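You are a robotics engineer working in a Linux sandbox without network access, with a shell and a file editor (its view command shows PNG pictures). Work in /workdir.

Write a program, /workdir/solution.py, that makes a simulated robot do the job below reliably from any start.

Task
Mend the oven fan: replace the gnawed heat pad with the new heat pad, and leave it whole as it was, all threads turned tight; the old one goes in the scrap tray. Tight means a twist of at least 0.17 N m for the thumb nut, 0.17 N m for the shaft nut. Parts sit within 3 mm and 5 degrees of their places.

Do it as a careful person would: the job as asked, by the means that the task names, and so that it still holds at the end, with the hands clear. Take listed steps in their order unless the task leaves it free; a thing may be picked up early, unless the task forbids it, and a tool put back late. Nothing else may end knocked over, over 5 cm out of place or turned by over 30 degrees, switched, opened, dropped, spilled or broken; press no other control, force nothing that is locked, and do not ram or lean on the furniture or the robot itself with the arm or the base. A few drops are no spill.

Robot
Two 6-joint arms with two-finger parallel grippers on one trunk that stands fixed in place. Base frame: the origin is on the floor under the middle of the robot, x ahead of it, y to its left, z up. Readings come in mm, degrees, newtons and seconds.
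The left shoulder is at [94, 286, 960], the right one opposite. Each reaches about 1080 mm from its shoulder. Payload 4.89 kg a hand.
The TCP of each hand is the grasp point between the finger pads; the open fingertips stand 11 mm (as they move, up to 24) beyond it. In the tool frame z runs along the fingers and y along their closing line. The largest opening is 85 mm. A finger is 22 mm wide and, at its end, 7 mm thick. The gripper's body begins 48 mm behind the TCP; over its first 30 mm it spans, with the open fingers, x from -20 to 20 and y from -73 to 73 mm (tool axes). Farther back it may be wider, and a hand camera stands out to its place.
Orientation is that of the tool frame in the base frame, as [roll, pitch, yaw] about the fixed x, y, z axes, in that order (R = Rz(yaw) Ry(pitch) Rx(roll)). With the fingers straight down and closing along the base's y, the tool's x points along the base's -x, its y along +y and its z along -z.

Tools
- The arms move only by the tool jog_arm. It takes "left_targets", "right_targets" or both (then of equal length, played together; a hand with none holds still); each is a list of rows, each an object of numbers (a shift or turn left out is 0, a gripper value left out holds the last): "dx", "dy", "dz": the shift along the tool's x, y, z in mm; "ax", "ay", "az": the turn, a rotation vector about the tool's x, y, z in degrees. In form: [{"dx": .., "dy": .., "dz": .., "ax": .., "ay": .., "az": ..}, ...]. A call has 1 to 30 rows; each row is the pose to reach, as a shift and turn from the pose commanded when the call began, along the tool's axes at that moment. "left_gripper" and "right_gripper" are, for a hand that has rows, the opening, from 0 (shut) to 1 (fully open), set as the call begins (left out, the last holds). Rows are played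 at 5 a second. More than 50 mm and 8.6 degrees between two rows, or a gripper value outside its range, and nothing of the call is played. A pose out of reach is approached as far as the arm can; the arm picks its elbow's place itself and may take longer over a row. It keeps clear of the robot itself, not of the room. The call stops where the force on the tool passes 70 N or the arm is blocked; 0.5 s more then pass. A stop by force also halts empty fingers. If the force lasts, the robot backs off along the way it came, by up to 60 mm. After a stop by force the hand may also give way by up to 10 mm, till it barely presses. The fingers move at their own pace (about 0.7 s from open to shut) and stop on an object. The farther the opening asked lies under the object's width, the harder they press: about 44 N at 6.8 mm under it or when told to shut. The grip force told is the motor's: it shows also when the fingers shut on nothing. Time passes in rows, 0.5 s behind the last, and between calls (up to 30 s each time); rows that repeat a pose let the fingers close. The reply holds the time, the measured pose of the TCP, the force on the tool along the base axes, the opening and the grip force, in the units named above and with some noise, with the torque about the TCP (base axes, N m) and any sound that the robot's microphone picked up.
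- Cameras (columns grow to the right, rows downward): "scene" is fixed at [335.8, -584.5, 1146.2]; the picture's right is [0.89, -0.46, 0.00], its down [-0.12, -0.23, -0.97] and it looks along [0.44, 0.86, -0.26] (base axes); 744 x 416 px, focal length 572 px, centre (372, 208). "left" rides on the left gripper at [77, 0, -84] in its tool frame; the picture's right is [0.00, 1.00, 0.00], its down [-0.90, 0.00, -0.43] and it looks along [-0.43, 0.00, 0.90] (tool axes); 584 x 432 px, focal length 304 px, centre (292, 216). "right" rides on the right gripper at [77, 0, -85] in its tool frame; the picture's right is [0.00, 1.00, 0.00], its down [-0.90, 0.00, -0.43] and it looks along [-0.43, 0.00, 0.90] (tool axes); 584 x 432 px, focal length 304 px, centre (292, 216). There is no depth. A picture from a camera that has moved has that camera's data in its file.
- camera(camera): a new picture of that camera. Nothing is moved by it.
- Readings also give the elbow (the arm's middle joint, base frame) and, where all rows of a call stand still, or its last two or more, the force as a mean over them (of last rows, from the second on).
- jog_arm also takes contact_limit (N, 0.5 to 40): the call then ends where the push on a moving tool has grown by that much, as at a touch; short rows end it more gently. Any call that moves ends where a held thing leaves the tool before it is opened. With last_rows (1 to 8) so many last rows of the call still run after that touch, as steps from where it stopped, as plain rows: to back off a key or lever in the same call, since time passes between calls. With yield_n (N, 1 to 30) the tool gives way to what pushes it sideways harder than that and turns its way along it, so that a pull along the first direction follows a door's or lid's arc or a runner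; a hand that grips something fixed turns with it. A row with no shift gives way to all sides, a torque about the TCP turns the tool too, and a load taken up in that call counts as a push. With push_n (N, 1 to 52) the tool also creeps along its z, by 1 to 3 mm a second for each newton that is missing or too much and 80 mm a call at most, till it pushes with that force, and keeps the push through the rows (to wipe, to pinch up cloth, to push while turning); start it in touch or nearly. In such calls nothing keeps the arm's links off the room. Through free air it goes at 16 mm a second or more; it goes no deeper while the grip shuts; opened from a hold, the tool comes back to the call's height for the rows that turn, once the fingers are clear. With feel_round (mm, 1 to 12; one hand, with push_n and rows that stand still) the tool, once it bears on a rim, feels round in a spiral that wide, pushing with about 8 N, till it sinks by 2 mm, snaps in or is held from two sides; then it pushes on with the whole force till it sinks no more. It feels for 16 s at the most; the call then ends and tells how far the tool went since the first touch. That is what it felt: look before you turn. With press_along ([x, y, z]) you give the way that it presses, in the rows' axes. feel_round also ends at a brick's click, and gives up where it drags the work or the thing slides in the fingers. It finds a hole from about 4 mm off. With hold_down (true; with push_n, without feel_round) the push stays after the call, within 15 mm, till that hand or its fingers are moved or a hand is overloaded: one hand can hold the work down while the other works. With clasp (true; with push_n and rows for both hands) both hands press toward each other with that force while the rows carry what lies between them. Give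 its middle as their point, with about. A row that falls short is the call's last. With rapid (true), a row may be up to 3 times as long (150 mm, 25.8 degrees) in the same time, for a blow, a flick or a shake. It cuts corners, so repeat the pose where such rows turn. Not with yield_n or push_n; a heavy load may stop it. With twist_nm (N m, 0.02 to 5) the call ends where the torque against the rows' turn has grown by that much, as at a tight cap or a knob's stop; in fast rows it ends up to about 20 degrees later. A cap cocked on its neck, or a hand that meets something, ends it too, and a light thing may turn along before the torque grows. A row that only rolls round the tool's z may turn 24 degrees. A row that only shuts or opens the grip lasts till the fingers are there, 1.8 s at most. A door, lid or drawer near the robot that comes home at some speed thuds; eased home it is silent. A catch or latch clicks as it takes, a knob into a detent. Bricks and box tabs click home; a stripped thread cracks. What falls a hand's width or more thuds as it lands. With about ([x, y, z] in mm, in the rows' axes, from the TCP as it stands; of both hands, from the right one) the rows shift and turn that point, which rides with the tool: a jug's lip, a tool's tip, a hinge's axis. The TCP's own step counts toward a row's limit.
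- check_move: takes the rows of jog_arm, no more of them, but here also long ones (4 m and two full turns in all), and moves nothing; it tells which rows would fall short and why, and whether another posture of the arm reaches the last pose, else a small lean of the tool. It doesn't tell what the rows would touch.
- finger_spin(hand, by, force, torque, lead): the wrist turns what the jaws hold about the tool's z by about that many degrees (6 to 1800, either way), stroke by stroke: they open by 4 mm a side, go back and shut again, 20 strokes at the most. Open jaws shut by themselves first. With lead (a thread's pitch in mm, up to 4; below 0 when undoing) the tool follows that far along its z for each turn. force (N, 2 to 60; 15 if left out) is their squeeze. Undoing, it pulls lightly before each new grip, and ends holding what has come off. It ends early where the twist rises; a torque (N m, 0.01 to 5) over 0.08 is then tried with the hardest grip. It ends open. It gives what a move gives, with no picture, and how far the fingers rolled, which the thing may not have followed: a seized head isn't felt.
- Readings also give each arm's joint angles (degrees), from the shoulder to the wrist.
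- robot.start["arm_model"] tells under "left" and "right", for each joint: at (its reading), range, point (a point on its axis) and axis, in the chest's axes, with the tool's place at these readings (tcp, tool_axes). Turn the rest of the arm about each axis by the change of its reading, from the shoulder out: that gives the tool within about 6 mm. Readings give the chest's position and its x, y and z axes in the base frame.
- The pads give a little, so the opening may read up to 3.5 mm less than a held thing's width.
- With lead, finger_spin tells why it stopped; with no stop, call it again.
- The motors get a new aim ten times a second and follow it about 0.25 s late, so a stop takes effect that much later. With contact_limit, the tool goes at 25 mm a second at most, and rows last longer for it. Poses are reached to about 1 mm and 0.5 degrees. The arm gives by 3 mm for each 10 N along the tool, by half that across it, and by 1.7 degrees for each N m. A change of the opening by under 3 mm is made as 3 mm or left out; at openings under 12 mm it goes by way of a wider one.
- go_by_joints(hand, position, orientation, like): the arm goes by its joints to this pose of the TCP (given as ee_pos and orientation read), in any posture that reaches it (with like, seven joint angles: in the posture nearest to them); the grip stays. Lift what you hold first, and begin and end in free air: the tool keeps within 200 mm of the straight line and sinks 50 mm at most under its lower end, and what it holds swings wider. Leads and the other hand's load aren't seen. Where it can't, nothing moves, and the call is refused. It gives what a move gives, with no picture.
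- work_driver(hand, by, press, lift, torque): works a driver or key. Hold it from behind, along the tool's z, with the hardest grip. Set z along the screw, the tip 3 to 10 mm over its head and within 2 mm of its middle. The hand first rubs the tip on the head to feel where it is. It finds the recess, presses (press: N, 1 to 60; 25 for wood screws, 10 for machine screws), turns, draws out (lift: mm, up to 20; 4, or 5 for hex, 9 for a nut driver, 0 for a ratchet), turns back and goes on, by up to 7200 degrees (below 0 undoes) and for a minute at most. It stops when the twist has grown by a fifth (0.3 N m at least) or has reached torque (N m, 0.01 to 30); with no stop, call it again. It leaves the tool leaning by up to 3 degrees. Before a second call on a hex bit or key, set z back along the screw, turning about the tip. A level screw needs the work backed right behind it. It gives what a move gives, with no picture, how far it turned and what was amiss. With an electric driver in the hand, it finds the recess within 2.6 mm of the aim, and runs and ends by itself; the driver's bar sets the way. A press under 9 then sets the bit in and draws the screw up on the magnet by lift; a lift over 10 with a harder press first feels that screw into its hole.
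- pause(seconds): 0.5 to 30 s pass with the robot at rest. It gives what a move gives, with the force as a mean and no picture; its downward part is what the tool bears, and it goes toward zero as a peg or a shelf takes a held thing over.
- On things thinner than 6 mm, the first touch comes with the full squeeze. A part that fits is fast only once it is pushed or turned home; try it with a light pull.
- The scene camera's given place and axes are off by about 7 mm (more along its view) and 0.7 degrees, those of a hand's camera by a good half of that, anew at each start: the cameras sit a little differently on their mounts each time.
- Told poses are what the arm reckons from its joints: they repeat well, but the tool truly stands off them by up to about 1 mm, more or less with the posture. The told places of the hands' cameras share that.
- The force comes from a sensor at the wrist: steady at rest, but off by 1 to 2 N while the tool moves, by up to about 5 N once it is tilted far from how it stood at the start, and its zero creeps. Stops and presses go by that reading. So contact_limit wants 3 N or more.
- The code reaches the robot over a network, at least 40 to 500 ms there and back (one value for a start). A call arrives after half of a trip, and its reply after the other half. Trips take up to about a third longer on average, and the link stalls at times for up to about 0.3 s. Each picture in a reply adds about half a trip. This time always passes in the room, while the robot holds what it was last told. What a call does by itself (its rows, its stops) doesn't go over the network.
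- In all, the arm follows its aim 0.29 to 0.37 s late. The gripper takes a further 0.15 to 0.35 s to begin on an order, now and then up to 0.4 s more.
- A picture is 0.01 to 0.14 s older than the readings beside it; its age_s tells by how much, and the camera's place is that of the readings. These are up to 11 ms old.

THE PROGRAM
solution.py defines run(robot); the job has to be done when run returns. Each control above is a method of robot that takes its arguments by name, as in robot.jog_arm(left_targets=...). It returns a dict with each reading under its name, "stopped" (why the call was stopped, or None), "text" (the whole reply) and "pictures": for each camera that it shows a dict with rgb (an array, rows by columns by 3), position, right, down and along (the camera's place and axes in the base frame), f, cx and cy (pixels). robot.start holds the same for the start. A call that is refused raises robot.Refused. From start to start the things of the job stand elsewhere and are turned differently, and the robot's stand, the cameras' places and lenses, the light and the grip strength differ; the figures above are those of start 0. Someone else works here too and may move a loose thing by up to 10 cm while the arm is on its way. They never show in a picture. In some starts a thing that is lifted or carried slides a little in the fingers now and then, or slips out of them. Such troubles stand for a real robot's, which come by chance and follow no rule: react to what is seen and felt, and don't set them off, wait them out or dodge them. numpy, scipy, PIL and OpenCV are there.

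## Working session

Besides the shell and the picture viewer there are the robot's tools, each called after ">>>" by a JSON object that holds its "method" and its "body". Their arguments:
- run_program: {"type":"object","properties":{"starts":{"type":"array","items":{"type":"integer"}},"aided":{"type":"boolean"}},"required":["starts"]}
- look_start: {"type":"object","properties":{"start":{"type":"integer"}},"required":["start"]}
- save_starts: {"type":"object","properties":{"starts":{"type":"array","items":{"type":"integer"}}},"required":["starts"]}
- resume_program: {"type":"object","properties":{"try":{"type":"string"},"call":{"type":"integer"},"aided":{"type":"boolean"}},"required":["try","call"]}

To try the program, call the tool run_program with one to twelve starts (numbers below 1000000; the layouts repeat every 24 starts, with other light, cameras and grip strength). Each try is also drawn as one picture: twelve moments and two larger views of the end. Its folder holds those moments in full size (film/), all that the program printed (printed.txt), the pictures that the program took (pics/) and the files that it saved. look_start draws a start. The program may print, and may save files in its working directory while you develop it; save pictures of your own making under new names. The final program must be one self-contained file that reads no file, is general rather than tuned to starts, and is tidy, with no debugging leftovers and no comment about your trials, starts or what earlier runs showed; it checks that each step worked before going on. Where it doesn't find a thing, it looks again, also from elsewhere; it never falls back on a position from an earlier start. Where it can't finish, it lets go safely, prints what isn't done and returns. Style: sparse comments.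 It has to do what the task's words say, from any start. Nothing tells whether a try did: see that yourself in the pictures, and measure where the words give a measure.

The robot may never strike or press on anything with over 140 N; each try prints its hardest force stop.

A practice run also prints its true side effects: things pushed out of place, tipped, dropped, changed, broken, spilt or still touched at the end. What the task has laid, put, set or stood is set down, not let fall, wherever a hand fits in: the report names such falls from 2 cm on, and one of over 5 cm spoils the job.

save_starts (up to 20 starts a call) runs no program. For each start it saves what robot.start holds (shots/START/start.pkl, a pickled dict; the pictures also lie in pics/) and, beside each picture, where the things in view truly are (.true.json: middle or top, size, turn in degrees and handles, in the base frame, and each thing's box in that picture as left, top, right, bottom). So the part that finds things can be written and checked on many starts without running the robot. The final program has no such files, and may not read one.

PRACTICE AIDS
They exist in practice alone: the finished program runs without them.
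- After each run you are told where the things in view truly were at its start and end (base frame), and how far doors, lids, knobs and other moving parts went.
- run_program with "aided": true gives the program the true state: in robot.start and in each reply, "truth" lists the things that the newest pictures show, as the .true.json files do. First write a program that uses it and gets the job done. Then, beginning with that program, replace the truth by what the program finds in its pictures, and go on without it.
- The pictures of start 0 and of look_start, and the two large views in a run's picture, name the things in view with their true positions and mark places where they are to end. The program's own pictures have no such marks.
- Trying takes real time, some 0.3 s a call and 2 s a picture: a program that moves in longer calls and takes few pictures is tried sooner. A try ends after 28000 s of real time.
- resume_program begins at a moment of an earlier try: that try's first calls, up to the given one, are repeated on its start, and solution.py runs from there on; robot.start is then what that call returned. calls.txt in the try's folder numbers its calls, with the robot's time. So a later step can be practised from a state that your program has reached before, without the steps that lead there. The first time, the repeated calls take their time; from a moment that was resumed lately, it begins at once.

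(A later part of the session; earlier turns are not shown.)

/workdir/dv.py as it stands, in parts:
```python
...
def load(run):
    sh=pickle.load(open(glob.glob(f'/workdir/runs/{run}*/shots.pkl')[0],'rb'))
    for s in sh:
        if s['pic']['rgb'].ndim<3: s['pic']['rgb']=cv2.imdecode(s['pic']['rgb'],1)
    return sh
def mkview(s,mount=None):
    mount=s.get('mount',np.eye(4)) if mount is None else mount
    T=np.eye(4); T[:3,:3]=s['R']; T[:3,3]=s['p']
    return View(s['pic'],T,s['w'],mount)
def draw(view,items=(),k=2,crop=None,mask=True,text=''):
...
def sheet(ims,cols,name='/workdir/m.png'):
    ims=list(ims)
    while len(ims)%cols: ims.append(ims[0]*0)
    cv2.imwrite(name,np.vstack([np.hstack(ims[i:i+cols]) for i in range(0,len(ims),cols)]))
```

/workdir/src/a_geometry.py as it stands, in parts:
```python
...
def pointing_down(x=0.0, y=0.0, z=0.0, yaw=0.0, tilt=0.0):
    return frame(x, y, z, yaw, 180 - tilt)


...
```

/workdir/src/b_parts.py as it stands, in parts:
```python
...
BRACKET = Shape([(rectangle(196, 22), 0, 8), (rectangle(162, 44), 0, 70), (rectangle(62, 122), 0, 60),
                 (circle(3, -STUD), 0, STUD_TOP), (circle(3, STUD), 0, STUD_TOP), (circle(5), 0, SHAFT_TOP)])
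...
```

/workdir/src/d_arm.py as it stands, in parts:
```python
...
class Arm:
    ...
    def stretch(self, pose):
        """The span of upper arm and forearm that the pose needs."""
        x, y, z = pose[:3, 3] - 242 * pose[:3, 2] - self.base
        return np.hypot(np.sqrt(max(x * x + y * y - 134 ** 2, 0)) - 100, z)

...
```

>>> {"method": "run_program", "body": {"starts": [3,8,10,11,12,13,14,15,16,17,18,19], "aided": true}}

```text
start 3: the program ran to its end; ended at 331 s after 168 calls; force stops 0; side effects: none; picture: runs/020_start3/film.png
truly, at the start (base frame, mm): new heat pad middle [769.0, -121.0, 746.0], turned 39.0 degrees; clamp plate middle [894.0, -121.0, 831.0], turned -135.0 degrees; fan impeller middle [894.0, -121.0, 859.0], turned -135.0 degrees; thumb nut middle [858.0, -158.0, 833.0], turned -135.0 degrees; shaft nut middle [894.0, -121.0, 877.0], turned -135.0 degrees; gnawed heat pad middle [894.0, -121.0, 816.0], turned -135.0 degrees; scrap tray top [827.0, -271.0, 744.0], turned -163.0 degrees; scrap tray middle [827.0, -271.0, 752.0], turned -163.0 degrees
truly, at the end (base frame, mm): new heat pad middle [771.0, -162.0, 746.0], turned 50.0 degrees; clamp plate middle [894.0, -121.0, 831.0], turned -135.0 degrees; fan impeller middle [894.0, -121.0, 859.0], turned -118.0 degrees; thumb nut middle [858.0, -158.0, 833.0], turned -135.0 degrees; shaft nut middle [907.0, -362.0, 749.0], turned 9.0 degrees; gnawed heat pad middle [894.0, -121.0, 816.0], turned -135.0 degrees; scrap tray top [827.0, -271.0, 744.0], turned -163.0 degrees; scrap tray middle [827.0, -271.0, 752.0], turned -163.0 degrees; oven fan leaflet middle [1188.0, -266.0, 873.0], turned -133.0 degrees

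start 8: the program ran to its end; ended at 376 s after 169 calls; force stops 1, the hardest at 82 N; side effects: none; picture: runs/020_start8/film.png
truly, at the start (base frame, mm): new heat pad middle [710.0, -12.0, 746.0], turned -46.0 degrees; clamp plate middle [818.0, 297.0, 831.0], turned -90.0 degrees; fan impeller middle [818.0, 297.0, 859.0], turned -90.0 degrees; thumb nut middle [818.0, 349.0, 833.0], turned -90.0 degrees; thumb nut middle [818.0, 245.0, 833.0], turned -90.0 degrees; shaft nut middle [818.0, 297.0, 877.0], turned -90.0 degrees; gnawed heat pad middle [818.0, 297.0, 816.0], turned -90.0 degrees; scrap tray top [887.0, 21.0, 744.0], turned -111.0 degrees
truly, at the end (base frame, mm): new heat pad middle [750.0, 98.0, 746.0], turned -88.0 degrees; clamp plate middle [818.0, 297.0, 831.0], turned -90.0 degrees; fan impeller middle [818.0, 298.0, 859.0], turned -83.0 degrees; thumb nut middle [818.0, 245.0, 833.0], turned -90.0 degrees; gnawed heat pad middle [818.0, 297.0, 816.0], turned -90.0 degrees; scrap tray top [887.0, 21.0, 744.0], turned -111.0 degrees; scrap tray middle [887.0, 21.0, 752.0], turned -111.0 degrees

start 10: the program crashed; ended at 248 s after 108 calls; force stops 0; side effects: none; picture: runs/020_start10/film.png
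truly, at the start (base frame, mm): new heat pad middle [930.0, 418.0, 746.0], turned -80.0 degrees; clamp plate middle [868.0, 297.0, 831.0], turned -90.0 degrees; fan impeller middle [868.0, 297.0, 859.0], turned -90.0 degrees; thumb nut middle [868.0, 349.0, 833.0], turned -90.0 degrees; thumb nut middle [868.0, 245.0, 833.0], turned -90.0 degrees; shaft nut middle [868.0, 297.0, 877.0], turned -90.0 degrees; gnawed heat pad middle [868.0, 297.0, 816.0], turned -90.0 degrees; scrap tray top [814.0, 84.0, 744.0], turned -152.0 degrees
truly, at the end (base frame, mm): new heat pad middle [930.0, 418.0, 746.0], turned -80.0 degrees; clamp plate middle [868.0, 297.0, 831.0], turned -90.0 degrees; fan impeller middle [868.0, 298.0, 859.0], turned -86.0 degrees; thumb nut middle [868.0, 245.0, 833.0], turned -90.0 degrees; shaft nut middle [797.0, 407.0, 749.0], turned -43.0 degrees; gnawed heat pad middle [868.0, 297.0, 816.0], turned -90.0 degrees; scrap tray top [814.0, 84.0, 744.0], turned -152.0 degrees; oven fan leaflet middle [1165.0, 205.0, 873.0], turned -95.0 degrees; scrap tray middle [814.0, 84.0, 752.0], turned -152.0 degrees
Traceback (most recent call last):
  File "solution.py", line 1258, in run
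    try: _run(_Robot(robot))
         ~~~~^^^^^^^^^^^^^^^
  File "solution.py", line 1291, in _run
    drop(job.plate, job.pick, job.choose_spot)
    ~~~~^^^^^^^^^^^^^^^^^^^^^^^^^^^^^^^^^^^^^^
  File "solution.py", line 1284, in drop
    how(part)
    ~~~^^^^^^
  File "solution.py", line 1205, in g
    try: r = f(self, *a, **k)
             ~^^^^^^^^^^^^^^^
  File "solution.py", line 881, in pick
    if self.approach(part, self.choose_grasp(part, bound_for)):
       ~~~~~~~~~~~~~^^^^^^^^^^^^^^^^^^^^^^^^^^^^^^^^^^^^^^^^^^
  File "solution.py", line 864, in approach
    self.travel(goal, part.opening)
    ~~~~~~~~~~~^^^^^^^^^^^^^^^^^^^^
  File "solution.py", line 640, in travel
    arrived = arm.follow(self.route(goal, max(arm.width, width or 0)), width)
  File "solution.py", line 519, in follow
    self.jog(steps[:count], width, **options)
    ~~~~~~~~^^^^^^^^^^^^^^^^^^^^^^^^^^^^^^^^^
  File "solution.py", line 493, in jog
    self.read(self.robot.jog_arm(**options))
              ~~~~~~~~~~~~~~~~~~^^^^^^^^^^^
  File "solution.py", line 1230, in call
    r = getattr(self._r, name)(**k)
Refused: row 1 steps farther than a row can; nothing moved

start 11: the program crashed; ended at 244 s after 115 calls; force stops 1, the hardest at 70 N; side effects: fan leaflet is still touched; picture: runs/020_start11/film.png
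truly, at the start (base frame, mm): new heat pad middle [708.0, 194.0, 746.0], turned -65.0 degrees; clamp plate middle [818.0, 247.0, 831.0], turned -90.0 degrees; fan impeller middle [818.0, 247.0, 859.0], turned -90.0 degrees; thumb nut middle [818.0, 195.0, 833.0], turned -90.0 degrees; shaft nut middle [818.0, 247.0, 877.0], turned -90.0 degrees; gnawed heat pad middle [818.0, 247.0, 816.0], turned -90.0 degrees; scrap tray top [827.0, -45.0, 744.0], turned -86.0 degrees
truly, at the end (base frame, mm): new heat pad middle [708.0, 194.0, 746.0], turned -65.0 degrees; clamp plate middle [818.0, 247.0, 831.0], turned -90.0 degrees; fan impeller middle [818.0, 247.0, 859.0], turned -82.0 degrees; thumb nut middle [818.0, 195.0, 833.0], turned -90.0 degrees; shaft nut middle [818.0, 247.0, 883.0], turned 83.0 degrees; gnawed heat pad middle [818.0, 247.0, 816.0], turned -90.0 degrees; oven fan leaflet middle [1119.0, 210.0, 873.0], turned -79.0 degrees; scrap tray middle [827.0, -45.0, 752.0], turned -86.0 degrees
Traceback (most recent call last):
  File "solution.py", line 1258, in run
    try: _run(_Robot(robot))
         ~~~~^^^^^^^^^^^^^^^
  File "solution.py", line 1291, in _run
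    drop(job.plate, job.pick, job.choose_spot)
    ~~~~^^^^^^^^^^^^^^^^^^^^^^^^^^^^^^^^^^^^^^
  File "solution.py", line 1284, in drop
    how(part)
    ~~~^^^^^^
  File "solution.py", line 1205, in g
    try: r = f(self, *a, **k)
             ~^^^^^^^^^^^^^^^
  File "solution.py", line 881, in pick
    if self.approach(part, self.choose_grasp(part, bound_for)):
       ~~~~~~~~~~~~~^^^^^^^^^^^^^^^^^^^^^^^^^^^^^^^^^^^^^^^^^^
  File "solution.py", line 864, in approach
    self.travel(goal, part.opening)
    ~~~~~~~~~~~^^^^^^^^^^^^^^^^^^^^
  File "solution.py", line 640, in travel
    arrived = arm.follow(self.route(goal, max(arm.width, width or 0)), width)
  File "solution.py", line 519, in follow
    self.jog(steps[:count], width, **options)
    ~~~~~~~~^^^^^^^^^^^^^^^^^^^^^^^^^^^^^^^^^
  File "solution.py", line 493, in jog
    self.read(self.robot.jog_arm(**options))
              ~~~~~~~~~~~~~~~~~~^^^^^^^^^^^
  File "solution.py", line 1230, in call
    r = getattr(self._r, name)(**k)
Refused: row 1 steps farther than a row can; nothing moved

start 12: the program ran to its end; ended at 567 s after 269 calls; force stops 0; side effects: none; picture: runs/020_start12/film.png
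truly, at the start (base frame, mm): new heat pad middle [753.0, -6.0, 746.0], turned -68.0 degrees; clamp plate middle [868.0, 297.0, 831.0], turned -90.0 degrees; fan impeller middle [868.0, 297.0, 859.0], turned -90.0 degrees; thumb nut middle [868.0, 349.0, 833.0], turned -90.0 degrees; thumb nut middle [868.0, 245.0, 833.0], turned -90.0 degrees; shaft nut middle [868.0, 297.0, 877.0], turned -90.0 degrees; gnawed heat pad middle [868.0, 297.0, 816.0], turned -90.0 degrees; scrap tray top [929.0, 14.0, 744.0], turned -107.0 degrees
truly, at the end (base frame, mm): new heat pad middle [783.0, 193.0, 746.0], turned -91.0 degrees; clamp plate middle [720.0, 269.0, 748.0], turned -95.0 degrees; fan impeller middle [783.0, 416.0, 749.0], turned -85.0 degrees; thumb nut middle [893.0, 454.0, 747.0], turned 75.0 degrees; thumb nut middle [825.0, 198.0, 747.0], turned 169.0 degrees; shaft nut middle [941.0, 405.0, 749.0], turned -32.0 degrees; gnawed heat pad middle [914.0, 123.0, 769.0], turned -102.0 degrees; scrap tray top [929.0, 14.0, 744.0], turned -107.0 degrees; scrap tray middle [929.0, 14.0, 752.0], turned -107.0 degrees; oven fan leaflet middle [1156.0, 334.0, 873.0], turned -86.0 degrees

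start 13: the program crashed; ended at 154 s after 68 calls; force stops 0; side effects: none; picture: runs/020_start13/film.png
truly, at the start (base frame, mm): new heat pad middle [756.0, 203.0, 746.0], turned 3.0 degrees; clamp plate middle [868.0, 297.0, 831.0], turned -90.0 degrees; fan impeller middle [868.0, 297.0, 859.0], turned -90.0 degrees; thumb nut middle [868.0, 349.0, 833.0], turned -90.0 degrees; thumb nut middle [868.0, 245.0, 833.0], turned -90.0 degrees; shaft nut middle [868.0, 297.0, 877.0], turned -90.0 degrees; gnawed heat pad middle [868.0, 297.0, 816.0], turned -90.0 degrees; scrap tray top [782.0, 49.0, 744.0], turned -16.0 degrees
truly, at the end (base frame, mm): new heat pad middle [756.0, 203.0, 746.0], turned 3.0 degrees; clamp plate middle [868.0, 297.0, 831.0], turned -90.0 degrees; fan impeller middle [868.0, 297.0, 859.0], turned -90.0 degrees; thumb nut middle [868.0, 245.0, 833.0], turned -90.0 degrees; shaft nut middle [911.0, 403.0, 749.0], turned 50.0 degrees; gnawed heat pad middle [868.0, 297.0, 816.0], turned -90.0 degrees; scrap tray top [782.0, 49.0, 744.0], turned -16.0 degrees; oven fan leaflet middle [1139.0, 286.0, 873.0], turned -106.0 degrees
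Traceback (most recent call last):
  File "solution.py", line 1258, in run
    try: _run(_Robot(robot))
         ~~~~^^^^^^^^^^^^^^^
  File "solution.py", line 1288, in _run
    drop(job.shaft_nut, job.unscrew, job.choose_spot)
    ~~~~^^^^^^^^^^^^^^^^^^^^^^^^^^^^^^^^^^^^^^^^^^^^^
  File "solution.py", line 1285, in drop
    _drop_travel(job, raised(job.tool_for(goal(part)), 38))
    ~~~~~~~~~~~~^^^^^^^^^^^^^^^^^^^^^^^^^^^^^^^^^^^^^^^^^^^
  File "solution.py", line 1277, in _drop_travel
    v = list(self.ring(at, (-120, -60, 0, 60, 120)))
  File "solution.py", line 732, in ring
    self.travel(self.arm.within_reach(facing @ frame(yaw=swing) @ pointing_down(-55, 0, height)), FULL_OPENING)
    ~~~~~~~~~~~^^^^^^^^^^^^^^^^^^^^^^^^^^^^^^^^^^^^^^^^^^^^^^^^^^^^^^^^^^^^^^^^^^^^^^^^^^^^^^^^^^^^^^^^^^^^^^^^
  File "solution.py", line 640, in travel
    arrived = arm.follow(self.route(goal, max(arm.width, width or 0)), width)
  File "solution.py", line 519, in follow
    self.jog(steps[:count], width, **options)
    ~~~~~~~~^^^^^^^^^^^^^^^^^^^^^^^^^^^^^^^^^
  File "solution.py", line 493, in jog
    self.read(self.robot.jog_arm(**options))
              ~~~~~~~~~~~~~~~~~~^^^^^^^^^^^
  File "solution.py", line 1230, in call
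    r = getattr(self._r, name)(**k)
Refused: row 1 steps farther than a row can; nothing moved

start 14: the program crashed; ended at 153 s after 68 calls; force stops 0; side effects: none; picture: runs/020_start14/film.png
truly, at the start (base frame, mm): new heat pad middle [748.0, 147.0, 746.0], turned 94.0 degrees; clamp plate middle [818.0, 297.0, 831.0], turned -90.0 degrees; fan impeller middle [818.0, 297.0, 859.0], turned -90.0 degrees; thumb nut middle [818.0, 349.0, 833.0], turned -90.0 degrees; thumb nut middle [818.0, 245.0, 833.0], turned -90.0 degrees; shaft nut middle [818.0, 297.0, 877.0], turned -90.0 degrees; gnawed heat pad middle [818.0, 297.0, 816.0], turned -90.0 degrees; scrap tray top [871.0, 67.0, 744.0], turned -90.0 degrees
truly, at the end (base frame, mm): new heat pad middle [748.0, 147.0, 746.0], turned 94.0 degrees; clamp plate middle [818.0, 297.0, 831.0], turned -90.0 degrees; fan impeller middle [818.0, 297.0, 859.0], turned -90.0 degrees; thumb nut middle [818.0, 245.0, 833.0], turned -90.0 degrees; shaft nut middle [894.0, 231.0, 749.0], turned 76.0 degrees; gnawed heat pad middle [818.0, 297.0, 816.0], turned -90.0 degrees; scrap tray top [871.0, 67.0, 744.0], turned -90.0 degrees; oven fan leaflet middle [1062.0, 201.0, 873.0], turned -92.0 degrees; scrap tray middle [871.0, 67.0, 752.0], turned -90.0 degrees
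Traceback (most recent call last):
  File "solution.py", line 1258, in run
    try: _run(_Robot(robot))
         ~~~~^^^^^^^^^^^^^^^
  File "solution.py", line 1288, in _run
    drop(job.shaft_nut, job.unscrew, job.choose_spot)
    ~~~~^^^^^^^^^^^^^^^^^^^^^^^^^^^^^^^^^^^^^^^^^^^^^
  File "solution.py", line 1285, in drop
    _drop_travel(job, raised(job.tool_for(goal(part)), 38))
    ~~~~~~~~~~~~^^^^^^^^^^^^^^^^^^^^^^^^^^^^^^^^^^^^^^^^^^^
  File "solution.py", line 1277, in _drop_travel
    v = list(self.ring(at, (-120, -60, 0, 60, 120)))
  File "solution.py", line 732, in ring
    self.travel(self.arm.within_reach(facing @ frame(yaw=swing) @ pointing_down(-55, 0, height)), FULL_OPENING)
    ~~~~~~~~~~~^^^^^^^^^^^^^^^^^^^^^^^^^^^^^^^^^^^^^^^^^^^^^^^^^^^^^^^^^^^^^^^^^^^^^^^^^^^^^^^^^^^^^^^^^^^^^^^^
  File "solution.py", line 640, in travel
    arrived = arm.follow(self.route(goal, max(arm.width, width or 0)), width)
  File "solution.py", line 519, in follow
    self.jog(steps[:count], width, **options)
    ~~~~~~~~^^^^^^^^^^^^^^^^^^^^^^^^^^^^^^^^^
  File "solution.py", line 493, in jog
    self.read(self.robot.jog_arm(**options))
              ~~~~~~~~~~~~~~~~~~^^^^^^^^^^^
  File "solution.py", line 1230, in call
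    r = getattr(self._r, name)(**k)
Refused: row 1 steps farther than a row can; nothing moved

start 15: the program ran to its end; ended at 574 s after 241 calls; force stops 0; side effects: none; picture: runs/020_start15/film.png
truly, at the start (base frame, mm): new heat pad middle [726.0, 141.0, 746.0], turned -128.0 degrees; clamp plate middle [818.0, 247.0, 831.0], turned -90.0 degrees; fan impeller middle [818.0, 247.0, 859.0], turned -90.0 degrees; thumb nut middle [818.0, 299.0, 833.0], turned -90.0 degrees; thumb nut middle [818.0, 195.0, 833.0], turned -90.0 degrees; shaft nut middle [818.0, 247.0, 877.0], turned -90.0 degrees; gnawed heat pad middle [818.0, 247.0, 816.0], turned -90.0 degrees; scrap tray top [917.0, -23.0, 744.0], turned -58.0 degrees
truly, at the end (base frame, mm): new heat pad middle [726.0, 141.0, 746.0], turned 90.0 degrees; clamp plate middle [818.0, 247.0, 831.0], turned -90.0 degrees; fan impeller middle [818.0, 247.0, 859.0], turned -84.0 degrees; thumb nut middle [818.0, 195.0, 833.0], turned -90.0 degrees; shaft nut middle [872.0, 228.0, 857.0], turned 94.0 degrees; gnawed heat pad middle [818.0, 247.0, 816.0], turned -90.0 degrees; scrap tray middle [917.0, -23.0, 752.0], turned -58.0 degrees

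start 16: the program crashed; ended at 354 s after 163 calls; force stops 0; side effects: none; picture: runs/020_start16/film.png
truly, at the start (base frame, mm): new heat pad middle [704.0, 316.0, 746.0], turned 88.0 degrees; clamp plate middle [818.0, 347.0, 831.0], turned -90.0 degrees; fan impeller middle [818.0, 347.0, 859.0], turned -90.0 degrees; thumb nut middle [818.0, 399.0, 833.0], turned -90.0 degrees; thumb nut middle [818.0, 295.0, 833.0], turned -90.0 degrees; shaft nut middle [818.0, 347.0, 877.0], turned -90.0 degrees; gnawed heat pad middle [818.0, 347.0, 816.0], turned -90.0 degrees; scrap tray top [750.0, 67.0, 744.0], turned 142.0 degrees
truly, at the end (base frame, mm): 
Traceback (most recent call last):
  File "solution.py", line 1258, in run
    try: _run(_Robot(robot))
         ~~~~^^^^^^^^^^^^^^^
  File "solution.py", line 1291, in _run
    drop(job.plate, job.pick, job.choose_spot)
    ~~~~^^^^^^^^^^^^^^^^^^^^^^^^^^^^^^^^^^^^^^
  File "solution.py", line 1285, in drop
    _drop_travel(job, raised(job.tool_for(goal(part)), 38))
    ~~~~~~~~~~~~^^^^^^^^^^^^^^^^^^^^^^^^^^^^^^^^^^^^^^^^^^^
  File "solution.py", line 1271, in _drop_travel
    arm.follow(poses[k:k + 3], arm.width + 12)
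    ~~~~~~~~~~^^^^^^^^^^^^^^^^^^^^^^^^^^^^^^^^
  File "solution.py", line 519, in follow
    self.jog(steps[:count], width, **options)
    ~~~~~~~~^^^^^^^^^^^^^^^^^^^^^^^^^^^^^^^^^
  File "solution.py", line 493, in jog
    self.read(self.robot.jog_arm(**options))
              ~~~~~~~~~~~~~~~~~~^^^^^^^^^^^
  File "solution.py", line 1230, in call
    r = getattr(self._r, name)(**k)
Refused: row 1 steps farther than a row can; nothing moved

start 17: the program ran to its end; ended at 619 s after 271 calls; force stops 0; side effects: fan rotor is still touched; picture: runs/020_start17/film.png
truly, at the start (base frame, mm): new heat pad middle [712.0, 283.0, 746.0], turned 135.0 degrees; clamp plate middle [818.0, 347.0, 831.0], turned -90.0 degrees; fan impeller middle [818.0, 347.0, 859.0], turned -90.0 degrees; thumb nut middle [818.0, 399.0, 833.0], turned -90.0 degrees; thumb nut middle [818.0, 295.0, 833.0], turned -90.0 degrees; shaft nut middle [818.0, 347.0, 877.0], turned -90.0 degrees; gnawed heat pad middle [818.0, 347.0, 816.0], turned -90.0 degrees; scrap tray top [748.0, 69.0, 744.0], turned -88.0 degrees
truly, at the end (base frame, mm): new heat pad middle [712.0, 283.0, 746.0], turned 135.0 degrees; clamp plate middle [818.0, 347.0, 831.0], turned -90.0 degrees; fan impeller middle [818.0, 347.0, 859.0], turned -57.0 degrees; thumb nut middle [818.0, 295.0, 833.0], turned -90.0 degrees; shaft nut middle [893.0, 262.0, 749.0], turned 79.0 degrees; gnawed heat pad middle [818.0, 347.0, 816.0], turned -90.0 degrees; scrap tray top [748.0, 69.0, 744.0], turned -88.0 degrees; scrap tray middle [748.0, 69.0, 752.0], turned -88.0 degrees; oven fan leaflet middle [1093.0, 284.0, 873.0], turned -77.0 degrees

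start 18: the program ran to its end; ended at 625 s after 276 calls; force stops 0; side effects: none; picture: runs/020_start18/film.png
truly, at the start (base frame, mm): new heat pad middle [756.0, 77.0, 746.0], turned -109.0 degrees; clamp plate middle [868.0, 247.0, 831.0], turned -90.0 degrees; fan impeller middle [868.0, 247.0, 859.0], turned -90.0 degrees; thumb nut middle [868.0, 299.0, 833.0], turned -90.0 degrees; thumb nut middle [868.0, 195.0, 833.0], turned -90.0 degrees; shaft nut middle [868.0, 247.0, 877.0], turned -90.0 degrees; gnawed heat pad middle [868.0, 247.0, 816.0], turned -90.0 degrees; scrap tray top [931.0, -8.0, 744.0], turned -64.0 degrees
truly, at the end (base frame, mm): new heat pad middle [798.0, 142.0, 746.0], turned -102.0 degrees; clamp plate middle [963.0, 394.0, 748.0], turned -69.0 degrees; fan impeller middle [759.0, 321.0, 749.0], turned -129.0 degrees; thumb nut middle [843.0, 388.0, 747.0], turned -3.0 degrees; thumb nut middle [746.0, 195.0, 752.0], turned 116.0 degrees; gnawed heat pad middle [933.0, -10.0, 750.0], turned -89.0 degrees; scrap tray top [931.0, -8.0, 744.0], turned -64.0 degrees; scrap tray middle [931.0, -8.0, 752.0], turned -64.0 degrees; oven fan leaflet middle [1161.0, 181.0, 873.0], turned -91.0 degrees

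start 19: the program ran to its end; ended at 632 s after 284 calls; force stops 0; side effects: none; picture: runs/020_start19/film.png
truly, at the start (base frame, mm): new heat pad middle [796.0, 186.0, 746.0], turned 44.0 degrees; clamp plate middle [918.0, 347.0, 831.0], turned -90.0 degrees; fan impeller middle [918.0, 347.0, 859.0], turned -90.0 degrees; thumb nut middle [918.0, 399.0, 833.0], turned -90.0 degrees; thumb nut middle [918.0, 295.0, 833.0], turned -90.0 degrees; shaft nut middle [918.0, 347.0, 877.0], turned -90.0 degrees; gnawed heat pad middle [918.0, 347.0, 816.0], turned -90.0 degrees; scrap tray top [992.0, 115.0, 744.0], turned -65.0 degrees
truly, at the end (base frame, mm): new heat pad middle [861.0, 267.0, 776.0], turned -78.0 degrees; clamp plate middle [919.0, 348.0, 840.0], turned -87.0 degrees; fan impeller middle [918.0, 520.0, 749.0], turned -92.0 degrees; thumb nut middle [810.0, 352.0, 747.0], turned -24.0 degrees; thumb nut middle [1046.0, 253.0, 747.0], turned -153.0 degrees; shaft nut middle [845.0, 455.0, 749.0], turned 59.0 degrees; gnawed heat pad middle [919.0, 345.0, 816.0], turned -90.0 degrees; scrap tray middle [992.0, 115.0, 752.0], turned -65.0 degrees; oven fan leaflet middle [1151.0, 474.0, 873.0], turned -88.0 degrees
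```

```bash
cd /workdir; for s in 3 8 10 11 12 13 14 15 16 17 18 19; do echo "== $s"; grep -E 'DROP|REST|FAILED|>>' runs/020_start$s/log.txt | cut -c1-200 | sed 's/; the commanded pose.*one//; s/T\[/\n         T[/2' | cut -c1-190 | grep -v '^         T' ; done
```

```text
== 3
  152.1 #67   DROP shaft nut 15 23 <904.8 -361.3 806.7 y135.9 l0.2>
  173.9 #79   REST shaft nut views 14 at 905.0 -361.0 807.0 T[907.0, -362.0, 749.0] y9.0 t0 z[740.0, 759.0]
  189.1 #89   DROP impeller 1 17 <871.4 -133.8 929.6 y29.7 l0.2>
  206.6 #100  REST impeller views 23 at 871.0 -134.0 930.0 T[894.0, -121.0, 859.0] y-129.0 t0 z[850.0, 868.0]
  216.5 #103  FAILED thumb nut-52 Unfinished('the fingers do not get round the thumb nut')
  219.1 #104       >> right hand out of reach, approached as far as the arm can: row 9 (row 9: joint 3 at its end (1 is at the shoulder); short by 2.0 mm and 4.0 degrees) [927.1, -85.6, 878.
  220.3 #105  FAILED thumb nut+52 Unfinished('the fingers do not get round the thumb nut')
  238.6 #113       >> right hand out of reach, approached as far as the arm can: row 15 (row 15: joint 3 at its end (1 is at the shoulder); short by 10.0 mm and 3.0 degrees [1054.1, -164.0, 
  239.7 #114       >> hardest press of base, trunk or arm so far: 83 N [1054.1, -164.4, 924.6] [2.0, 1.5, 0.3] [-0.02, 0.14, -0.16] 76.3
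  239.7 #114  FAILED clamp plate Unfinished('the arm was stopped on its way (None)')
  243.8 #115       >> hardest press of base, trunk or arm so far: 83 N [892.9, -122.1, 907.8] [0.4, 0.2, 0.3] [-0.01, 0.07, 0.0] 73.3
  245.6 #117       >> hardest press of base, trunk or arm so far: 83 N [892.8, -122.0, 907.7] [0.3, 0.3, 0.2] [-0.02, 0.06, -0.01] 73.3
  247.9 #118         >> hardest press of base, trunk or arm so far: 83 N [789.4, -158.7, 989.3] [0.0, 0.5, 0.0] [-0.06, 0.02, -0.02] 85.1
  251.2 #120         >> hardest press of base, trunk or arm so far: 83 N [837.9, -353.7, 989.7] [0.5, 0.2, 0.7] [-0.01, 0.09, -0.02] 85.1
  255.0 #122         >> hardest press of base, trunk or arm so far: 83 N [742.4, -26.6, 988.9] [0.3, -0.2, 0.1] [0.04, 0.04, -0.01] 85.1
  258.5 #124       >> hardest press of base, trunk or arm so far: 83 N [659.7, -19.6, 837.9] [0.3, 0.2, 0.7] [-0.01, 0.06, 0.0] 74.4
  260.9 #126       >> hardest press of base, trunk or arm so far: 83 N [628.9, -42.9, 837.5] [0.2, 0.4, 0.1] [-0.03, 0.04, -0.01] 74.4
  262.9 #128       >> hardest press of base, trunk or arm so far: 83 N [629.0, -42.8, 837.5] [0.3, 0.6, 0.1] [-0.06, 0.06, -0.01] 74.4
  265.9 #129         >> hardest press of base, trunk or arm so far: 83 N [789.7, -158.5, 989.4] [-0.5, 0.2, 0.2] [-0.01, -0.06, -0.01] 85.1
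  269.3 #131         >> hardest press of base, trunk or arm so far: 83 N [837.4, -354.0, 989.8] [-0.6, 0.9, 0.2] [-0.11, -0.07, -0.01] 85.1
  273.3 #133         >> hardest press of base, trunk or arm so far: 83 N [742.7, -26.5, 987.9] [-0.1, -0.1, 0.6] [0.04, 0.01, -0.01] 85.1
  277.1 #135       >> hardest press of base, trunk or arm so far: 83 N [633.5, -45.6, 837.3] [-0.2, 0.7, 0.2] [-0.07, -0.01, -0.01] 74.4
  279.6 #137       >> hardest press of base, trunk or arm so far: 83 N [606.0, -66.2, 837.3] [0.2, 0.5, 0.5] [-0.05, 0.04, -0.01] 74.4
  281.6 #139       >> hardest press of base, trunk or arm so far: 83 N [606.0, -66.1, 837.1] [0.2, 0.3, 0.4] [-0.02, 0.03, 0.0] 74.4
  284.6 #140         >> hardest press of base, trunk or arm so far: 83 N [789.2, -158.7, 989.6] [-0.2, -0.4, 0.3] [0.06, -0.02, -0.02] 85.1
  288.3 #142         >> hardest press of base, trunk or arm so far: 83 N [837.2, -353.6, 990.2] [-0.3, 0.3, 0.0] [-0.02, -0.01, -0.03] 85.1
  292.3 #144         >> hardest press of base, trunk or arm so far: 83 N [742.2, -26.4, 989.3] [0.0, 0.0, 0.3] [0.0, 0.01, -0.02] 85.1
  296.0 #146       >> hardest press of base, trunk or arm so far: 83 N [656.2, -22.4, 838.1] [-0.5, 0.1, 0.6] [0.01, -0.05, -0.02] 74.4
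  296.0 #147  FAILED gnawed pad Unfinished('the gnawed pad could not be picked up')
  299.1 #148       >> hardest press of base, trunk or arm so far: 83 N [767.7, -120.6, 837.8] [-1.0, 1.0, 0.2] [-0.13, -0.12, -0.03] 74.4
  303.5 #150       >> hardest press of base, trunk or arm so far: 83 N [767.6, -121.3, 786.4] [-0.8, 0.4, 1.1] [-0.06, -0.1, -0.01] 74.4
  307.4 #152       >> hardest press of base, trunk or arm so far: 83 N [767.8, -121.1, 763.2] [-0.8, -0.2, 1.1] [0.05, -0.11, 0.0] 74.4
  309.9 #154       >> hardest press of base, trunk or arm so far: 83 N [767.8, -121.0, 763.4] [-0.3, 0.1, 0.9] [-0.01, -0.04, 0.01] 53.9
  312.0 #156     >> hardest press of base, trunk or arm so far: 83 N [795.9, -122.3, 870.7] [-7.3, -0.6, -13.7] [0.0, 0.59, -0.08] 53.9
  313.3 #157     >> hardest press of base, trunk or arm so far: 83 N [852.1, -121.7, 919.6] [-0.5, 0.8, 0.5] [-0.12, -0.06, -0.02] 66.4
  313.3 #157  DROP new pad 6 12 <852.1 -121.7 919.6 y42.5 l0.1>
  315.0 #158     >> hardest press of base, trunk or arm so far: 83 N [852.0, -121.3, 959.0] [0.3, 0.6, -0.2] [-0.06, 0.05, -0.03] 85.1
  319.7 #159     >> hardest press of base, trunk or arm so far: 83 N [861.1, -67.3, 958.6] [-0.5, -0.1, 0.5] [0.04, -0.06, -0.01] 85.1
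  322.6 #161     >> hardest press of base, trunk or arm so far: 83 N [809.7, -87.4, 959.2] [0.3, 0.2, 0.5] [-0.02, 0.05, -0.01] 85.1
  325.4 #163     >> hardest press of base, trunk or arm so far: 83 N [800.7, -141.5, 959.0] [-0.4, 0.5, 1.0] [-0.07, -0.03, -0.01] 85.1
  328.3 #165     >> hardest press of base, trunk or arm so far: 83 N [842.8, -175.6, 959.0] [-0.3, -0.1, -0.2] [0.05, -0.02, -0.01] 85.1
  331.1 #167     >> hardest press of base, trunk or arm so far: 83 N [894.6, -156.6, 959.2] [-0.3, -0.1, 0.6] [0.02, -0.04, -0.02] 85.1
  331.1 #168  REST new pad views 50 at 852.0 -122.0 920.0 T[771.0, -162.0, 746.0] y50.0 t0 z[740.0, 753.0]
== 8
  153.0 #65   DROP shaft nut 1 11 <862.2 272.6 914.9 y136.6 l0.2>
  177.0 #77   REST shaft nut views 13 at 862.0 273.0 915.0 T[818.0, 297.0, 883.0] y82.0 t0 z[874.0, 893.0]
  197.5 #87   DROP impeller 11 14 <926.7 415.6 807.8 y-14.9 l0.3>
  217.2 #98   REST impeller views 22 at 927.0 416.0 808.0 
  229.1 #101  FAILED thumb nut-52 Unfinished('the fingers do not get round the thumb nut')
  233.4 #103  FAILED thumb nut+52 Unfinished('the fingers do not get round the thumb nut')
  317.4 #139  FAILED clamp plate Unfinished('the clamp plate could not be picked up')
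  337.6 #147       >> stopped in row 11 (left hand): the force on the tool passed its limit at 82 N (the readings are from after the stop); the commanded pose is now the me [650.1, -123.0, 8
  338.9 #148  FAILED gnawed pad Unfinished('the arm was stopped on its way (None)')
  358.6 #158  DROP new pad 14 26 <762.8 143.9 876.9 y-89.5 l0.4>
  375.9 #169  REST new pad views 49 at 763.0 144.0 877.0 
== 10
  161.2 #66   DROP shaft nut 26 35 <796.6 407.2 826.9 y-3.6 l0.3>
  180.7 #77   REST shaft nut views 13 at 797.0 407.0 827.0 T[797.0, 407.0, 749.0] y-43.0 t0 z[740.0, 759.0]
  199.7 #87   DROP impeller 2 16 <858.6 334.0 927.8 y-14.8 l0.1>
  218.9 #98   REST impeller views 22 at 859.0 334.0 928.0 T[868.0, 297.0, 859.0] y-87.0 t0 z[850.0, 868.0]
  230.7 #101  FAILED thumb nut-52 Unfinished('the fingers do not get round the thumb nut')
  235.0 #103  FAILED thumb nut+52 Unfinished('the fingers do not get round the thumb nut')
  247.6 #107       >> left hand out of reach, approached as far as the arm can: row 9 (row 9: joint 3 at its end (1 is at the shoulder); short by 10.0 mm and 7.0 degrees) [925.7, 293.8, 904.
== 11
  146.7 #64   DROP shaft nut 0 12 <833.1 232.8 920.1 y133.2 l0.4>
  169.1 #76   REST shaft nut views 13 at 833.0 233.0 920.0 T[818.0, 247.0, 883.0] y82.0 t0 z[874.0, 893.0]
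  185.0 #85      >> stopped in row 2 (left hand): the force on the tool passed its limit at 70 N (the readings are from after the stop); the commanded pose is now the mea [816.2, 246.9, 896.
  186.5 #86   DROP impeller 2 14 <790.1 292.8 930.1 y-14.8 l0.2>
  204.1 #97   REST impeller views 22 at 790.0 293.0 930.0 T[818.0, 246.0, 859.0] y-83.0 t0 z[850.0, 868.0]
  215.2 #100  FAILED thumb nut-52 Unfinished('the fingers do not get round the thumb nut')
  219.1 #102  FAILED thumb nut+52 Unfinished('the fingers do not get round the thumb nut')
  243.7 #114       >> left hand out of reach, approached as far as the arm can: row 4 (row 4: joint 3 at its end (1 is at the shoulder); short by 3.0 mm and 7.0 degrees) [1023.8, 235.8, 839.
== 12
  147.8 #65   DROP shaft nut 24 46 <941.3 404.3 830.0 y10.1 l0.1>
  166.5 #76   REST shaft nut views 13 at 941.0 404.0 830.0 T[941.0, 405.0, 749.0] y-32.0 t0 z[740.0, 759.0]
  184.8 #86      >> heard: thud [775.4, 423.0, 829.5] [0.4, -0.4, 0.4] [0.06, 0.07, 0.0] 36.4
  184.8 #86   DROP impeller 9 14 <775.4 423.0 829.5 y-15.1 l0.1>
  202.3 #97   REST impeller views 22 at 775.0 423.0 830.0 T[783.0, 416.0, 749.0] y-85.0 t0 z[740.0, 758.0]
  303.8 #138  DROP thumb nut-52 12 38 <893.4 452.7 805.5 y102.0 l0.1>
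  324.9 #150  REST thumb nut-52 views 28 at 893.0 453.0 806.0 T[893.0, 454.0, 747.0] y75.0 t0 z[740.0, 754.0] 
  428.5 #191     >> heard: thud [813.5, 183.1, 823.6] [1.0, -0.2, 0.7] [0.03, 0.15, 0.0] 36.4
  428.5 #191  DROP thumb nut+52 5 23 <813.5 183.1 823.6 y141.8 l0.1>
  450.8 #203  REST thumb nut+52 views 34 at 814.0 183.0 824.0 T[825.0, 198.0, 747.0] y169.0 t0 z[740.0, 754.0]
  468.0 #213  DROP clamp plate 8 13 <759.8 231.5 821.6 y90.0 l0.2>
  489.1 #225  REST clamp plate views 43 at 760.0 232.0 822.0 T[720.0, 269.0, 748.0] y-95.0 t180 z[740.0, 756.0]
  511.8 #236  DROP gnawed pad 11 18 <913.0 78.2 846.1 y-103.4 l7.8>
  528.3 #247  REST gnawed pad views 52 at 913.0 78.0 846.0 T[914.0, 123.0, 769.0] y-102.0 t19 z[740.0, 797.0]
  551.7 #258  DROP new pad 17 22 <861.0 279.0 917.6 y-90.2 l0.1>
  566.5 #269  REST new pad views 61 at 861.0 279.0 918.0 T[783.0, 193.0, 746.0] y-91.0 t0 z[740.0, 753.0]
== 13
  149.3 #65   DROP shaft nut 14 46 <941.2 404.2 830.5 y89.8 l0.3>
  153.6 #67      >> left hand out of reach, approached as far as the arm can: row 7 (row 7: joint 3 at its end (1 is at the shoulder); short by 3.0 mm and 4.0 degrees) [944.7, 414.1, 960.3] 
== 14
  147.2 #65      >> heard: thud [913.3, 214.0, 807.5] [0.4, -0.3, 0.0] [0.01, 0.06, 0.01] 36.4
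  147.2 #65   DROP shaft nut 8 12 <913.3 214.0 807.5 y136.8 l0.2>
  152.7 #67      >> left hand out of reach, approached as far as the arm can: row 12 (row 12: joint 3 at its end (1 is at the shoulder); short by 3.0 mm and 4.0 degrees) [922.3, 226.6, 959.5
== 15
  158.3 #65   DROP shaft nut 4 12 <893.1 204.3 900.6 y133.2 l0.2>
  183.3 #77   REST shaft nut views 13 at 893.0 204.0 901.0 T[863.0, 222.0, 857.0] y82.0 t5 z[847.0, 868.0]
  202.8 #87   DROP impeller 1 14 <837.1 266.7 924.7 y-14.9 l0.3>
  223.1 #98   REST impeller views 22 at 837.0 267.0 925.0 T[818.0, 247.0, 859.0] y-83.0 t5 z[843.0, 876.0]
  235.0 #101  FAILED thumb nut-52 Unfinished('the fingers do not get round the thumb nut')
  239.2 #103  FAILED thumb nut+52 Unfinished('the fingers do not get round the thumb nut')
  260.8 #110       >> left hand out of reach, approached as far as the arm can: row 14 (row 14: joint 3 at its end (1 is at the shoulder); short by 8.0 mm and 1.0 degrees) [1095.4, 554.4, 84
  268.6 #113         >> the left forearm leant on something, up to 18 N [702.8, 270.9, 994.7] [0.1, -0.1, -0.4] [0.04, 0.01, -0.02] 85.3
  336.7 #140       >> left hand out of reach, approached as far as the arm can: row 14 (row 14: joint 3 at its end (1 is at the shoulder); short by 28.0 mm and 2.0 degrees) [1096.9, 173.7, 8
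  354.6 #147       >> left hand out of reach, approached as far as the arm can: row 15 (row 15: joint 3 at its end (1 is at the shoulder); short by 38.0 mm and 4.0 degrees) [1102.6, 173.3, 8
  366.3 #153  FAILED clamp plate Unfinished('the clamp plate could not be picked up')
  526.8 #219  FAILED gnawed pad Unfinished('the gnawed pad could not be picked up')
  554.9 #230  DROP new pad 22 33 <737.1 153.3 856.3 y-90.2 l0.3>
  573.1 #241  REST new pad views 82 at 737.0 153.0 856.0 T[726.0, 141.0, 746.0] y90.0 t0 z[740.0, 753.0]
== 16
  152.1 #65      >> heard: thud [883.4, 271.2, 868.4] [0.3, 0.0, -0.5] [0.01, 0.05, -0.01] 36.3
  152.1 #65   DROP shaft nut 5 12 <883.4 271.2 868.4 y117.0 l0.2>
  174.7 #77   REST shaft nut views 13 at 883.0 271.0 868.0 
  191.9 #87   DROP impeller 6 14 <879.5 460.9 885.3 y0.5 l0.3>
  210.4 #98   REST impeller views 22 at 880.0 461.0 885.0 
  221.5 #101  FAILED thumb nut-52 Unfinished('the fingers do not get round the thumb nut')
  315.7 #141  DROP thumb nut+52 7 10 <865.7 215.3 804.9 y110.9 l0.4>
  338.1 #153  REST thumb nut+52 views 28 at 866.0 215.0 805.0 
  353.7 #162     >> stopped in row 4 (left hand): the held thing left the tool [817.2, 346.3, 920.4] [-0.2, -0.4, -0.1] [0.07, 0.01, 0.01] 44.1
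== 17
  159.1 #67   DROP shaft nut 7 11 <902.6 249.2 808.4 y140.5 l0.1>
  183.2 #79   REST shaft nut views 14 at 903.0 249.0 808.0 T[893.0, 262.0, 749.0] y79.0 t0 z[740.0, 759.0]
  200.8 #89   DROP impeller 2 14 <787.3 390.4 930.9 y0.0 l0.2>
  219.7 #100  REST impeller views 23 at 787.0 390.0 931.0 T[818.0, 346.0, 859.0] y-90.0 t0 z[850.0, 868.0]
  231.2 #103  FAILED thumb nut-52 Unfinished('the fingers do not get round the thumb nut')
  235.4 #105  FAILED thumb nut+52 Unfinished('the fingers do not get round the thumb nut')
  434.3 #187  FAILED clamp plate Unfinished('the clamp plate could not be picked up')
  585.7 #253  FAILED gnawed pad Unfinished('the gnawed pad could not be picked up')
  618.7 #271  FAILED new pad Unfinished('the new pad could not be picked up')
== 18
  177.2 #72   DROP shaft nut 35 46 <940.4 354.3 827.4 y-80.7 l0.3>
  195.3 #83   REST shaft nut views 13 at 940.0 354.0 827.0 T[931.0, 346.0, 753.0] y134.0 t90 z[735.0, 770.0]
  215.0 #93   DROP impeller 6 14 <823.8 372.7 891.1 y-14.8 l0.1>
  234.4 #104  REST impeller views 22 at 824.0 373.0 891.0 T[759.0, 321.0, 749.0] y-129.0 t0 z[740.0, 758.0]
  345.4 #146  DROP thumb nut-52 22 37 <843.9 389.5 807.3 y17.0 l0.3>
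  365.5 #157  REST thumb nut-52 views 28 at 844.0 390.0 807.0 T[843.0, 388.0, 747.0] y-3.0 t0 z[740.0, 754.0] 
  473.5 #198  DROP thumb nut+52 9 27 <759.8 197.9 810.6 y125.2 l0.4>
  497.5 #210  REST thumb nut+52 views 34 at 760.0 198.0 811.0 T[843.0, 388.0, 747.0] y-3.0 t0 z[740.0, 754.0] 
  522.3 #221  DROP clamp plate 13 25 <940.7 426.6 803.1 y-90.0 l0.1>
  540.0 #232  REST clamp plate views 43 at 941.0 427.0 803.0 T[963.0, 394.0, 748.0] y-69.0 t0 z[740.0, 756.0]
  566.6 #243  DROP gnawed pad 17 24 <928.6 -7.1 817.2 y-76.0 l13.5>
  570.1 #245     >> left hand out of reach, approached as far as the arm can: row 4 (row 4: joint 3 at its end (1 is at the shoulder); short by 4.0 mm and 3.0 degrees) [935.8, -0.7, 960.3] [
  583.0 #254  REST gnawed pad views 52 at 929.0 -7.0 817.0 T[933.0, -10.0, 750.0] y-89.0 t0 z[744.0, 757.0]
  608.2 #265     >> heard: thud [809.4, 158.2, 900.5] [0.2, 0.1, 0.3] [-0.03, 0.01, -0.02] 66.3
  608.2 #265  DROP new pad 5 14 <809.4 158.2 900.5 y-99.7 l0.2>
  625.0 #276  REST new pad views 61 at 809.0 158.0 900.0 T[798.0, 142.0, 746.0] y-102.0 t0 z[740.0, 753.0]
== 19
  153.6 #65   DROP shaft nut 13 39 <845.9 452.3 822.5 y102.1 l0.4>
  175.8 #77   REST shaft nut views 13 at 846.0 452.0 822.0 T[845.0, 455.0, 749.0] y59.0 t0 z[740.0, 759.0]
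  194.3 #87   DROP impeller 8 14 <918.2 510.8 849.2 y0.1 l0.1>
  213.0 #98   REST impeller views 22 at 918.0 511.0 849.0 T[918.0, 520.0, 749.0] y-92.0 t0 z[740.0, 758.0]
  320.1 #139  DROP thumb nut-52 14 33 <810.1 392.3 822.5 y81.9 l0.1>
  341.7 #151  REST thumb nut-52 views 28 at 810.0 392.0 822.0 T[810.0, 352.0, 747.0] y-24.0 t180 z[740.0, 754.0] 
  459.5 #198  DROP thumb nut+52 1 24 <904.3 253.7 875.3 y141.4 l0.2>
  483.2 #210  REST thumb nut+52 views 34 at 904.0 254.0 875.0 T[810.0, 352.0, 747.0] y-24.0 t180 z[740.0, 754.0] 
  505.7 #221     >> heard: thud [891.1, 382.4, 920.0] [1.0, 0.1, -0.4] [-0.02, 0.12, -0.01] 68.4
  505.7 #221  DROP clamp plate 3 20 <891.1 382.4 920.0 y-89.9 l0.4>
  522.1 #232  REST clamp plate views 43 at 891.0 382.0 920.0 T[919.0, 348.0, 840.0] y-87.0 t8 z[822.0, 858.0]
  591.8 #263  FAILED gnawed pad Unfinished('the gnawed pad could not be picked up')
  615.2 #273  DROP new pad 26 32 <889.2 308.2 920.4 y-90.4 l0.2>
  631.6 #284  REST new pad views 64 at 889.0 308.0 920.0 T[861.0, 267.0, 776.0] y-78.0 t26 z[740.0, 812.0]
```

```bash
cd /workdir && tail -3 runs/020_start13/moves.txt | cut -c1-330; echo; tail -3 runs/020_start14/moves.txt | cut -c1-330; echo; tail -3 runs/020_start10/moves.txt | cut -c1-330
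```

```text
  149.3 #65 jog_arm n=3 [-0.1  -0.02 -0.02 -0.02  0.05 23.83] {'left_gripper': 0.4329411764705882} [941.2, 404.2, 830.5] [-179.8, -0.2, -90.2] [0.1, 0.1, 0.1] [0.0, -0.02, 0.01] 36.8 
  151.3 #66 jog_arm n=5 [   0.25   -0.35 -130.02    0.     -0.     -0.  ] {'left_gripper': 1.0} [941.1, 405.1, 960.7] [-179.6, -0.1, -90.2] [0.5, 0.4, -0.7] [-0.03, 0.04, -0.03] 85.2 
  153.6 #67 jog_arm n=22 [-35.07 -21.18   0.05  -6.08  -5.7  157.92] {'left_gripper': 1.0} [944.7, 414.1, 960.3] [179.2, -0.7, -131.9] [0.0, -0.6, 0.3] [0.08, -0.04, 0.0] 85.2 left hand out of reach, approached as far as the arm can: row 7 (row 7: joint 3 at its end (1 is at the shoulder); short by 3.0 mm and 4.0 degrees)

  147.2 #65 jog_arm n=3 [27.   -0.86 61.82 -0.04 -0.01 -0.  ] {'left_gripper': 0.4329411764705882} [913.3, 214.0, 807.5] [179.9, 0.2, -43.2] [0.4, -0.3, 0.0] [0.01, 0.06, 0.01] 36.4 heard: thud
  149.3 #66 jog_arm n=6 [  -0.53    0.27 -153.07    0.     -0.     -0.  ] {'left_gripper': 1.0} [912.5, 214.5, 960.6] [-180.0, 0.1, -43.2] [0.5, 0.2, 0.3] [-0.03, 0.06, -0.04] 85.2 
  152.7 #67 jog_arm n=22 [  0.47 -33.14   0.    -3.1   -3.95 162.18] {'left_gripper': 1.0} [922.3, 226.6, 959.5] [178.9, -0.8, -124.3] [0.2, -0.1, 0.2] [-0.01, 0.01, 0.01] 85.2 left hand out of reach, approached as far as the arm can: row 12 (row 12: joint 3 at its end (1 is at the shoulder); short by 3.0 mm and 4.0 degrees)

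  240.3 #104 jog_arm n=22 [  12.42  -31.17  -45.4     0.53   -0.62 -162.85] {'left_gripper': 0.8941176470588236} [868.6, 279.7, 918.9] [-179.6, 0.2, -175.3] [0.3, 0.7, -0.9] [-0.11, 0.03, 0.05] 76.4 
  243.6 #105 jog_arm n=12 [ -1.38  17.6   -4.37  -0.15  -0.15 -85.32] {'left_gripper': 0.8941176470588236} [868.1, 297.4, 923.0] [-179.9, -0.3, -90.1] [0.0, 0.2, -0.1] [-0.02, 0.0, 0.04] 76.4 
  247.6 #107 jog_arm n=25 [  11.48 -203.2    70.72   -6.31  -42.61  153.39] {'left_gripper': 0.8941176470588236} [925.7, 293.8, 904.4] [171.5, 0.4, -136.4] [0.4, 0.8, 0.3] [-0.16, 0.04, 0.06] 76.8 left hand out of reach, approached as far as the arm can: row 9 (row 9: joint 3 at its end (1 is at the shoulder); short by 10.0 mm a
```

```bash
cd /workdir && python - <<'E'
from dv import *
st=pickle.load(open('shots/13/start.pkl','rb'))
for h in ('left','right'):
    m=st['arm_model'][h]
    print(h,st[h+'_ee_pos'],st[h+'_orientation'],st[h+'_joint angles'])
    for k in ('at','range','point','axis','tcp'): print(' ',k,np.round(m[k],2).tolist())
print(st['chest position'],st['chest axes'])
class R: pass
r=R(); r.start=st; a=Arm(r,'left'); print(a.base,a.stretch(pointing_down(944.7,414.1,960.3)))
E
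sed -n '/#66 /,/#67 /p' runs/020_start13/moves.txt | cut -c1-100; grep -n 'out of reach' runs/0[01]*/moves.txt | cut -c1-260 | head -5
```

```text
left [566.8, 512.4, 1085.2] [180.0, 0.0, -179.9] [-25.4, 1.4, 0.0, 97.1, 98.4, 90.0, -25.3]
  at [-25.41, 1.36, 0.01, 97.08, 98.39, 89.98, -25.28]
  range [[-170.0, 170.0], [-95.0, 112.0], [0.0, 0.0], [2.0, 164.0], [-66.0, 273.0], [-170.0, 170.0], [-175.0, 175.0]]
  point [[60.0, 420.0, 0.0], [119.2, 295.3, 0.0], [119.2, 295.3, 0.0], [72.1, 418.0, 424.9], [422.4, 584.4, 367.3], [476.9, 469.7, 367.3], [567.1, 512.5, 267.2]]
  axis [[0.0, 0.0, -1.0], [-0.43, 0.9, 0.0], [0.0, 0.0, 0.0], [-0.43, 0.9, 0.0], [0.43, -0.9, 0.0], [0.9, 0.43, -0.0], [0.0, 0.0, 1.0]]
  tcp [567.1, 512.4, 125.2]
right [470.8, -52.6, 1113.2] [179.9, 0.0, -180.0] [27.7, 5.8, 0.0, 88.2, 94.1, 90.0, 27.8]
  at [27.72, 5.82, 0.0, 88.24, 94.13, 89.96, 27.76]
  range [[-170.0, 170.0], [-95.0, 112.0], [0.0, 0.0], [2.0, 164.0], [-66.0, 273.0], [-170.0, 170.0], [-175.0, 175.0]]
  point [[60.0, -420.0, 0.0], [-4.2, -297.8, 0.0], [-4.2, -297.8, 0.0], [94.9, -393.8, 422.8], [441.0, -211.9, 395.1], [382.0, -99.5, 395.1], [470.6, -52.8, 295.2]]
  axis [[0.0, 0.0, 1.0], [-0.47, 0.89, 0.0], [0.0, 0.0, 0.0], [-0.47, 0.89, 0.0], [0.47, -0.89, 0.0], [-0.89, -0.47, -0.0], [0.0, 0.0, -1.0]]
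  tcp [470.7, -52.6, 153.1]
[-0.2, 0.0, 960.1] [[1.0, 0.0, 0.0], [0.0, 1.0, 0.0], [0.0, 0.0, 1.0]]
[ 59.8 420.  960.1] 811.6924319727324
  151.3 #66 jog_arm n=5 [   0.25   -0.35 -130.02    0.     -0.     -0.  ] {'left_gripper': 1.0} [941
  153.6 #67 jog_arm n=22 [-35.07 -21.18   0.05  -6.08  -5.7  157.92] {'left_gripper': 1.0} [944.7, 4
```

```bash
cd /workdir && python - <<'E'
from dv import *
a=load('020_start12'); b=load('020_start19'); c=load('020_start18')
ims=[]
for s in (a[52],a[54],a[61],a[63],a[65],b[66]):
    v=mkview(s); ims.append(draw(v,[(BRACKET,s['fan'])],2.4,crop=(520,480),mask=False,text=s['tag']))
sheet(ims,3)
E
```

```text
(no output)
```

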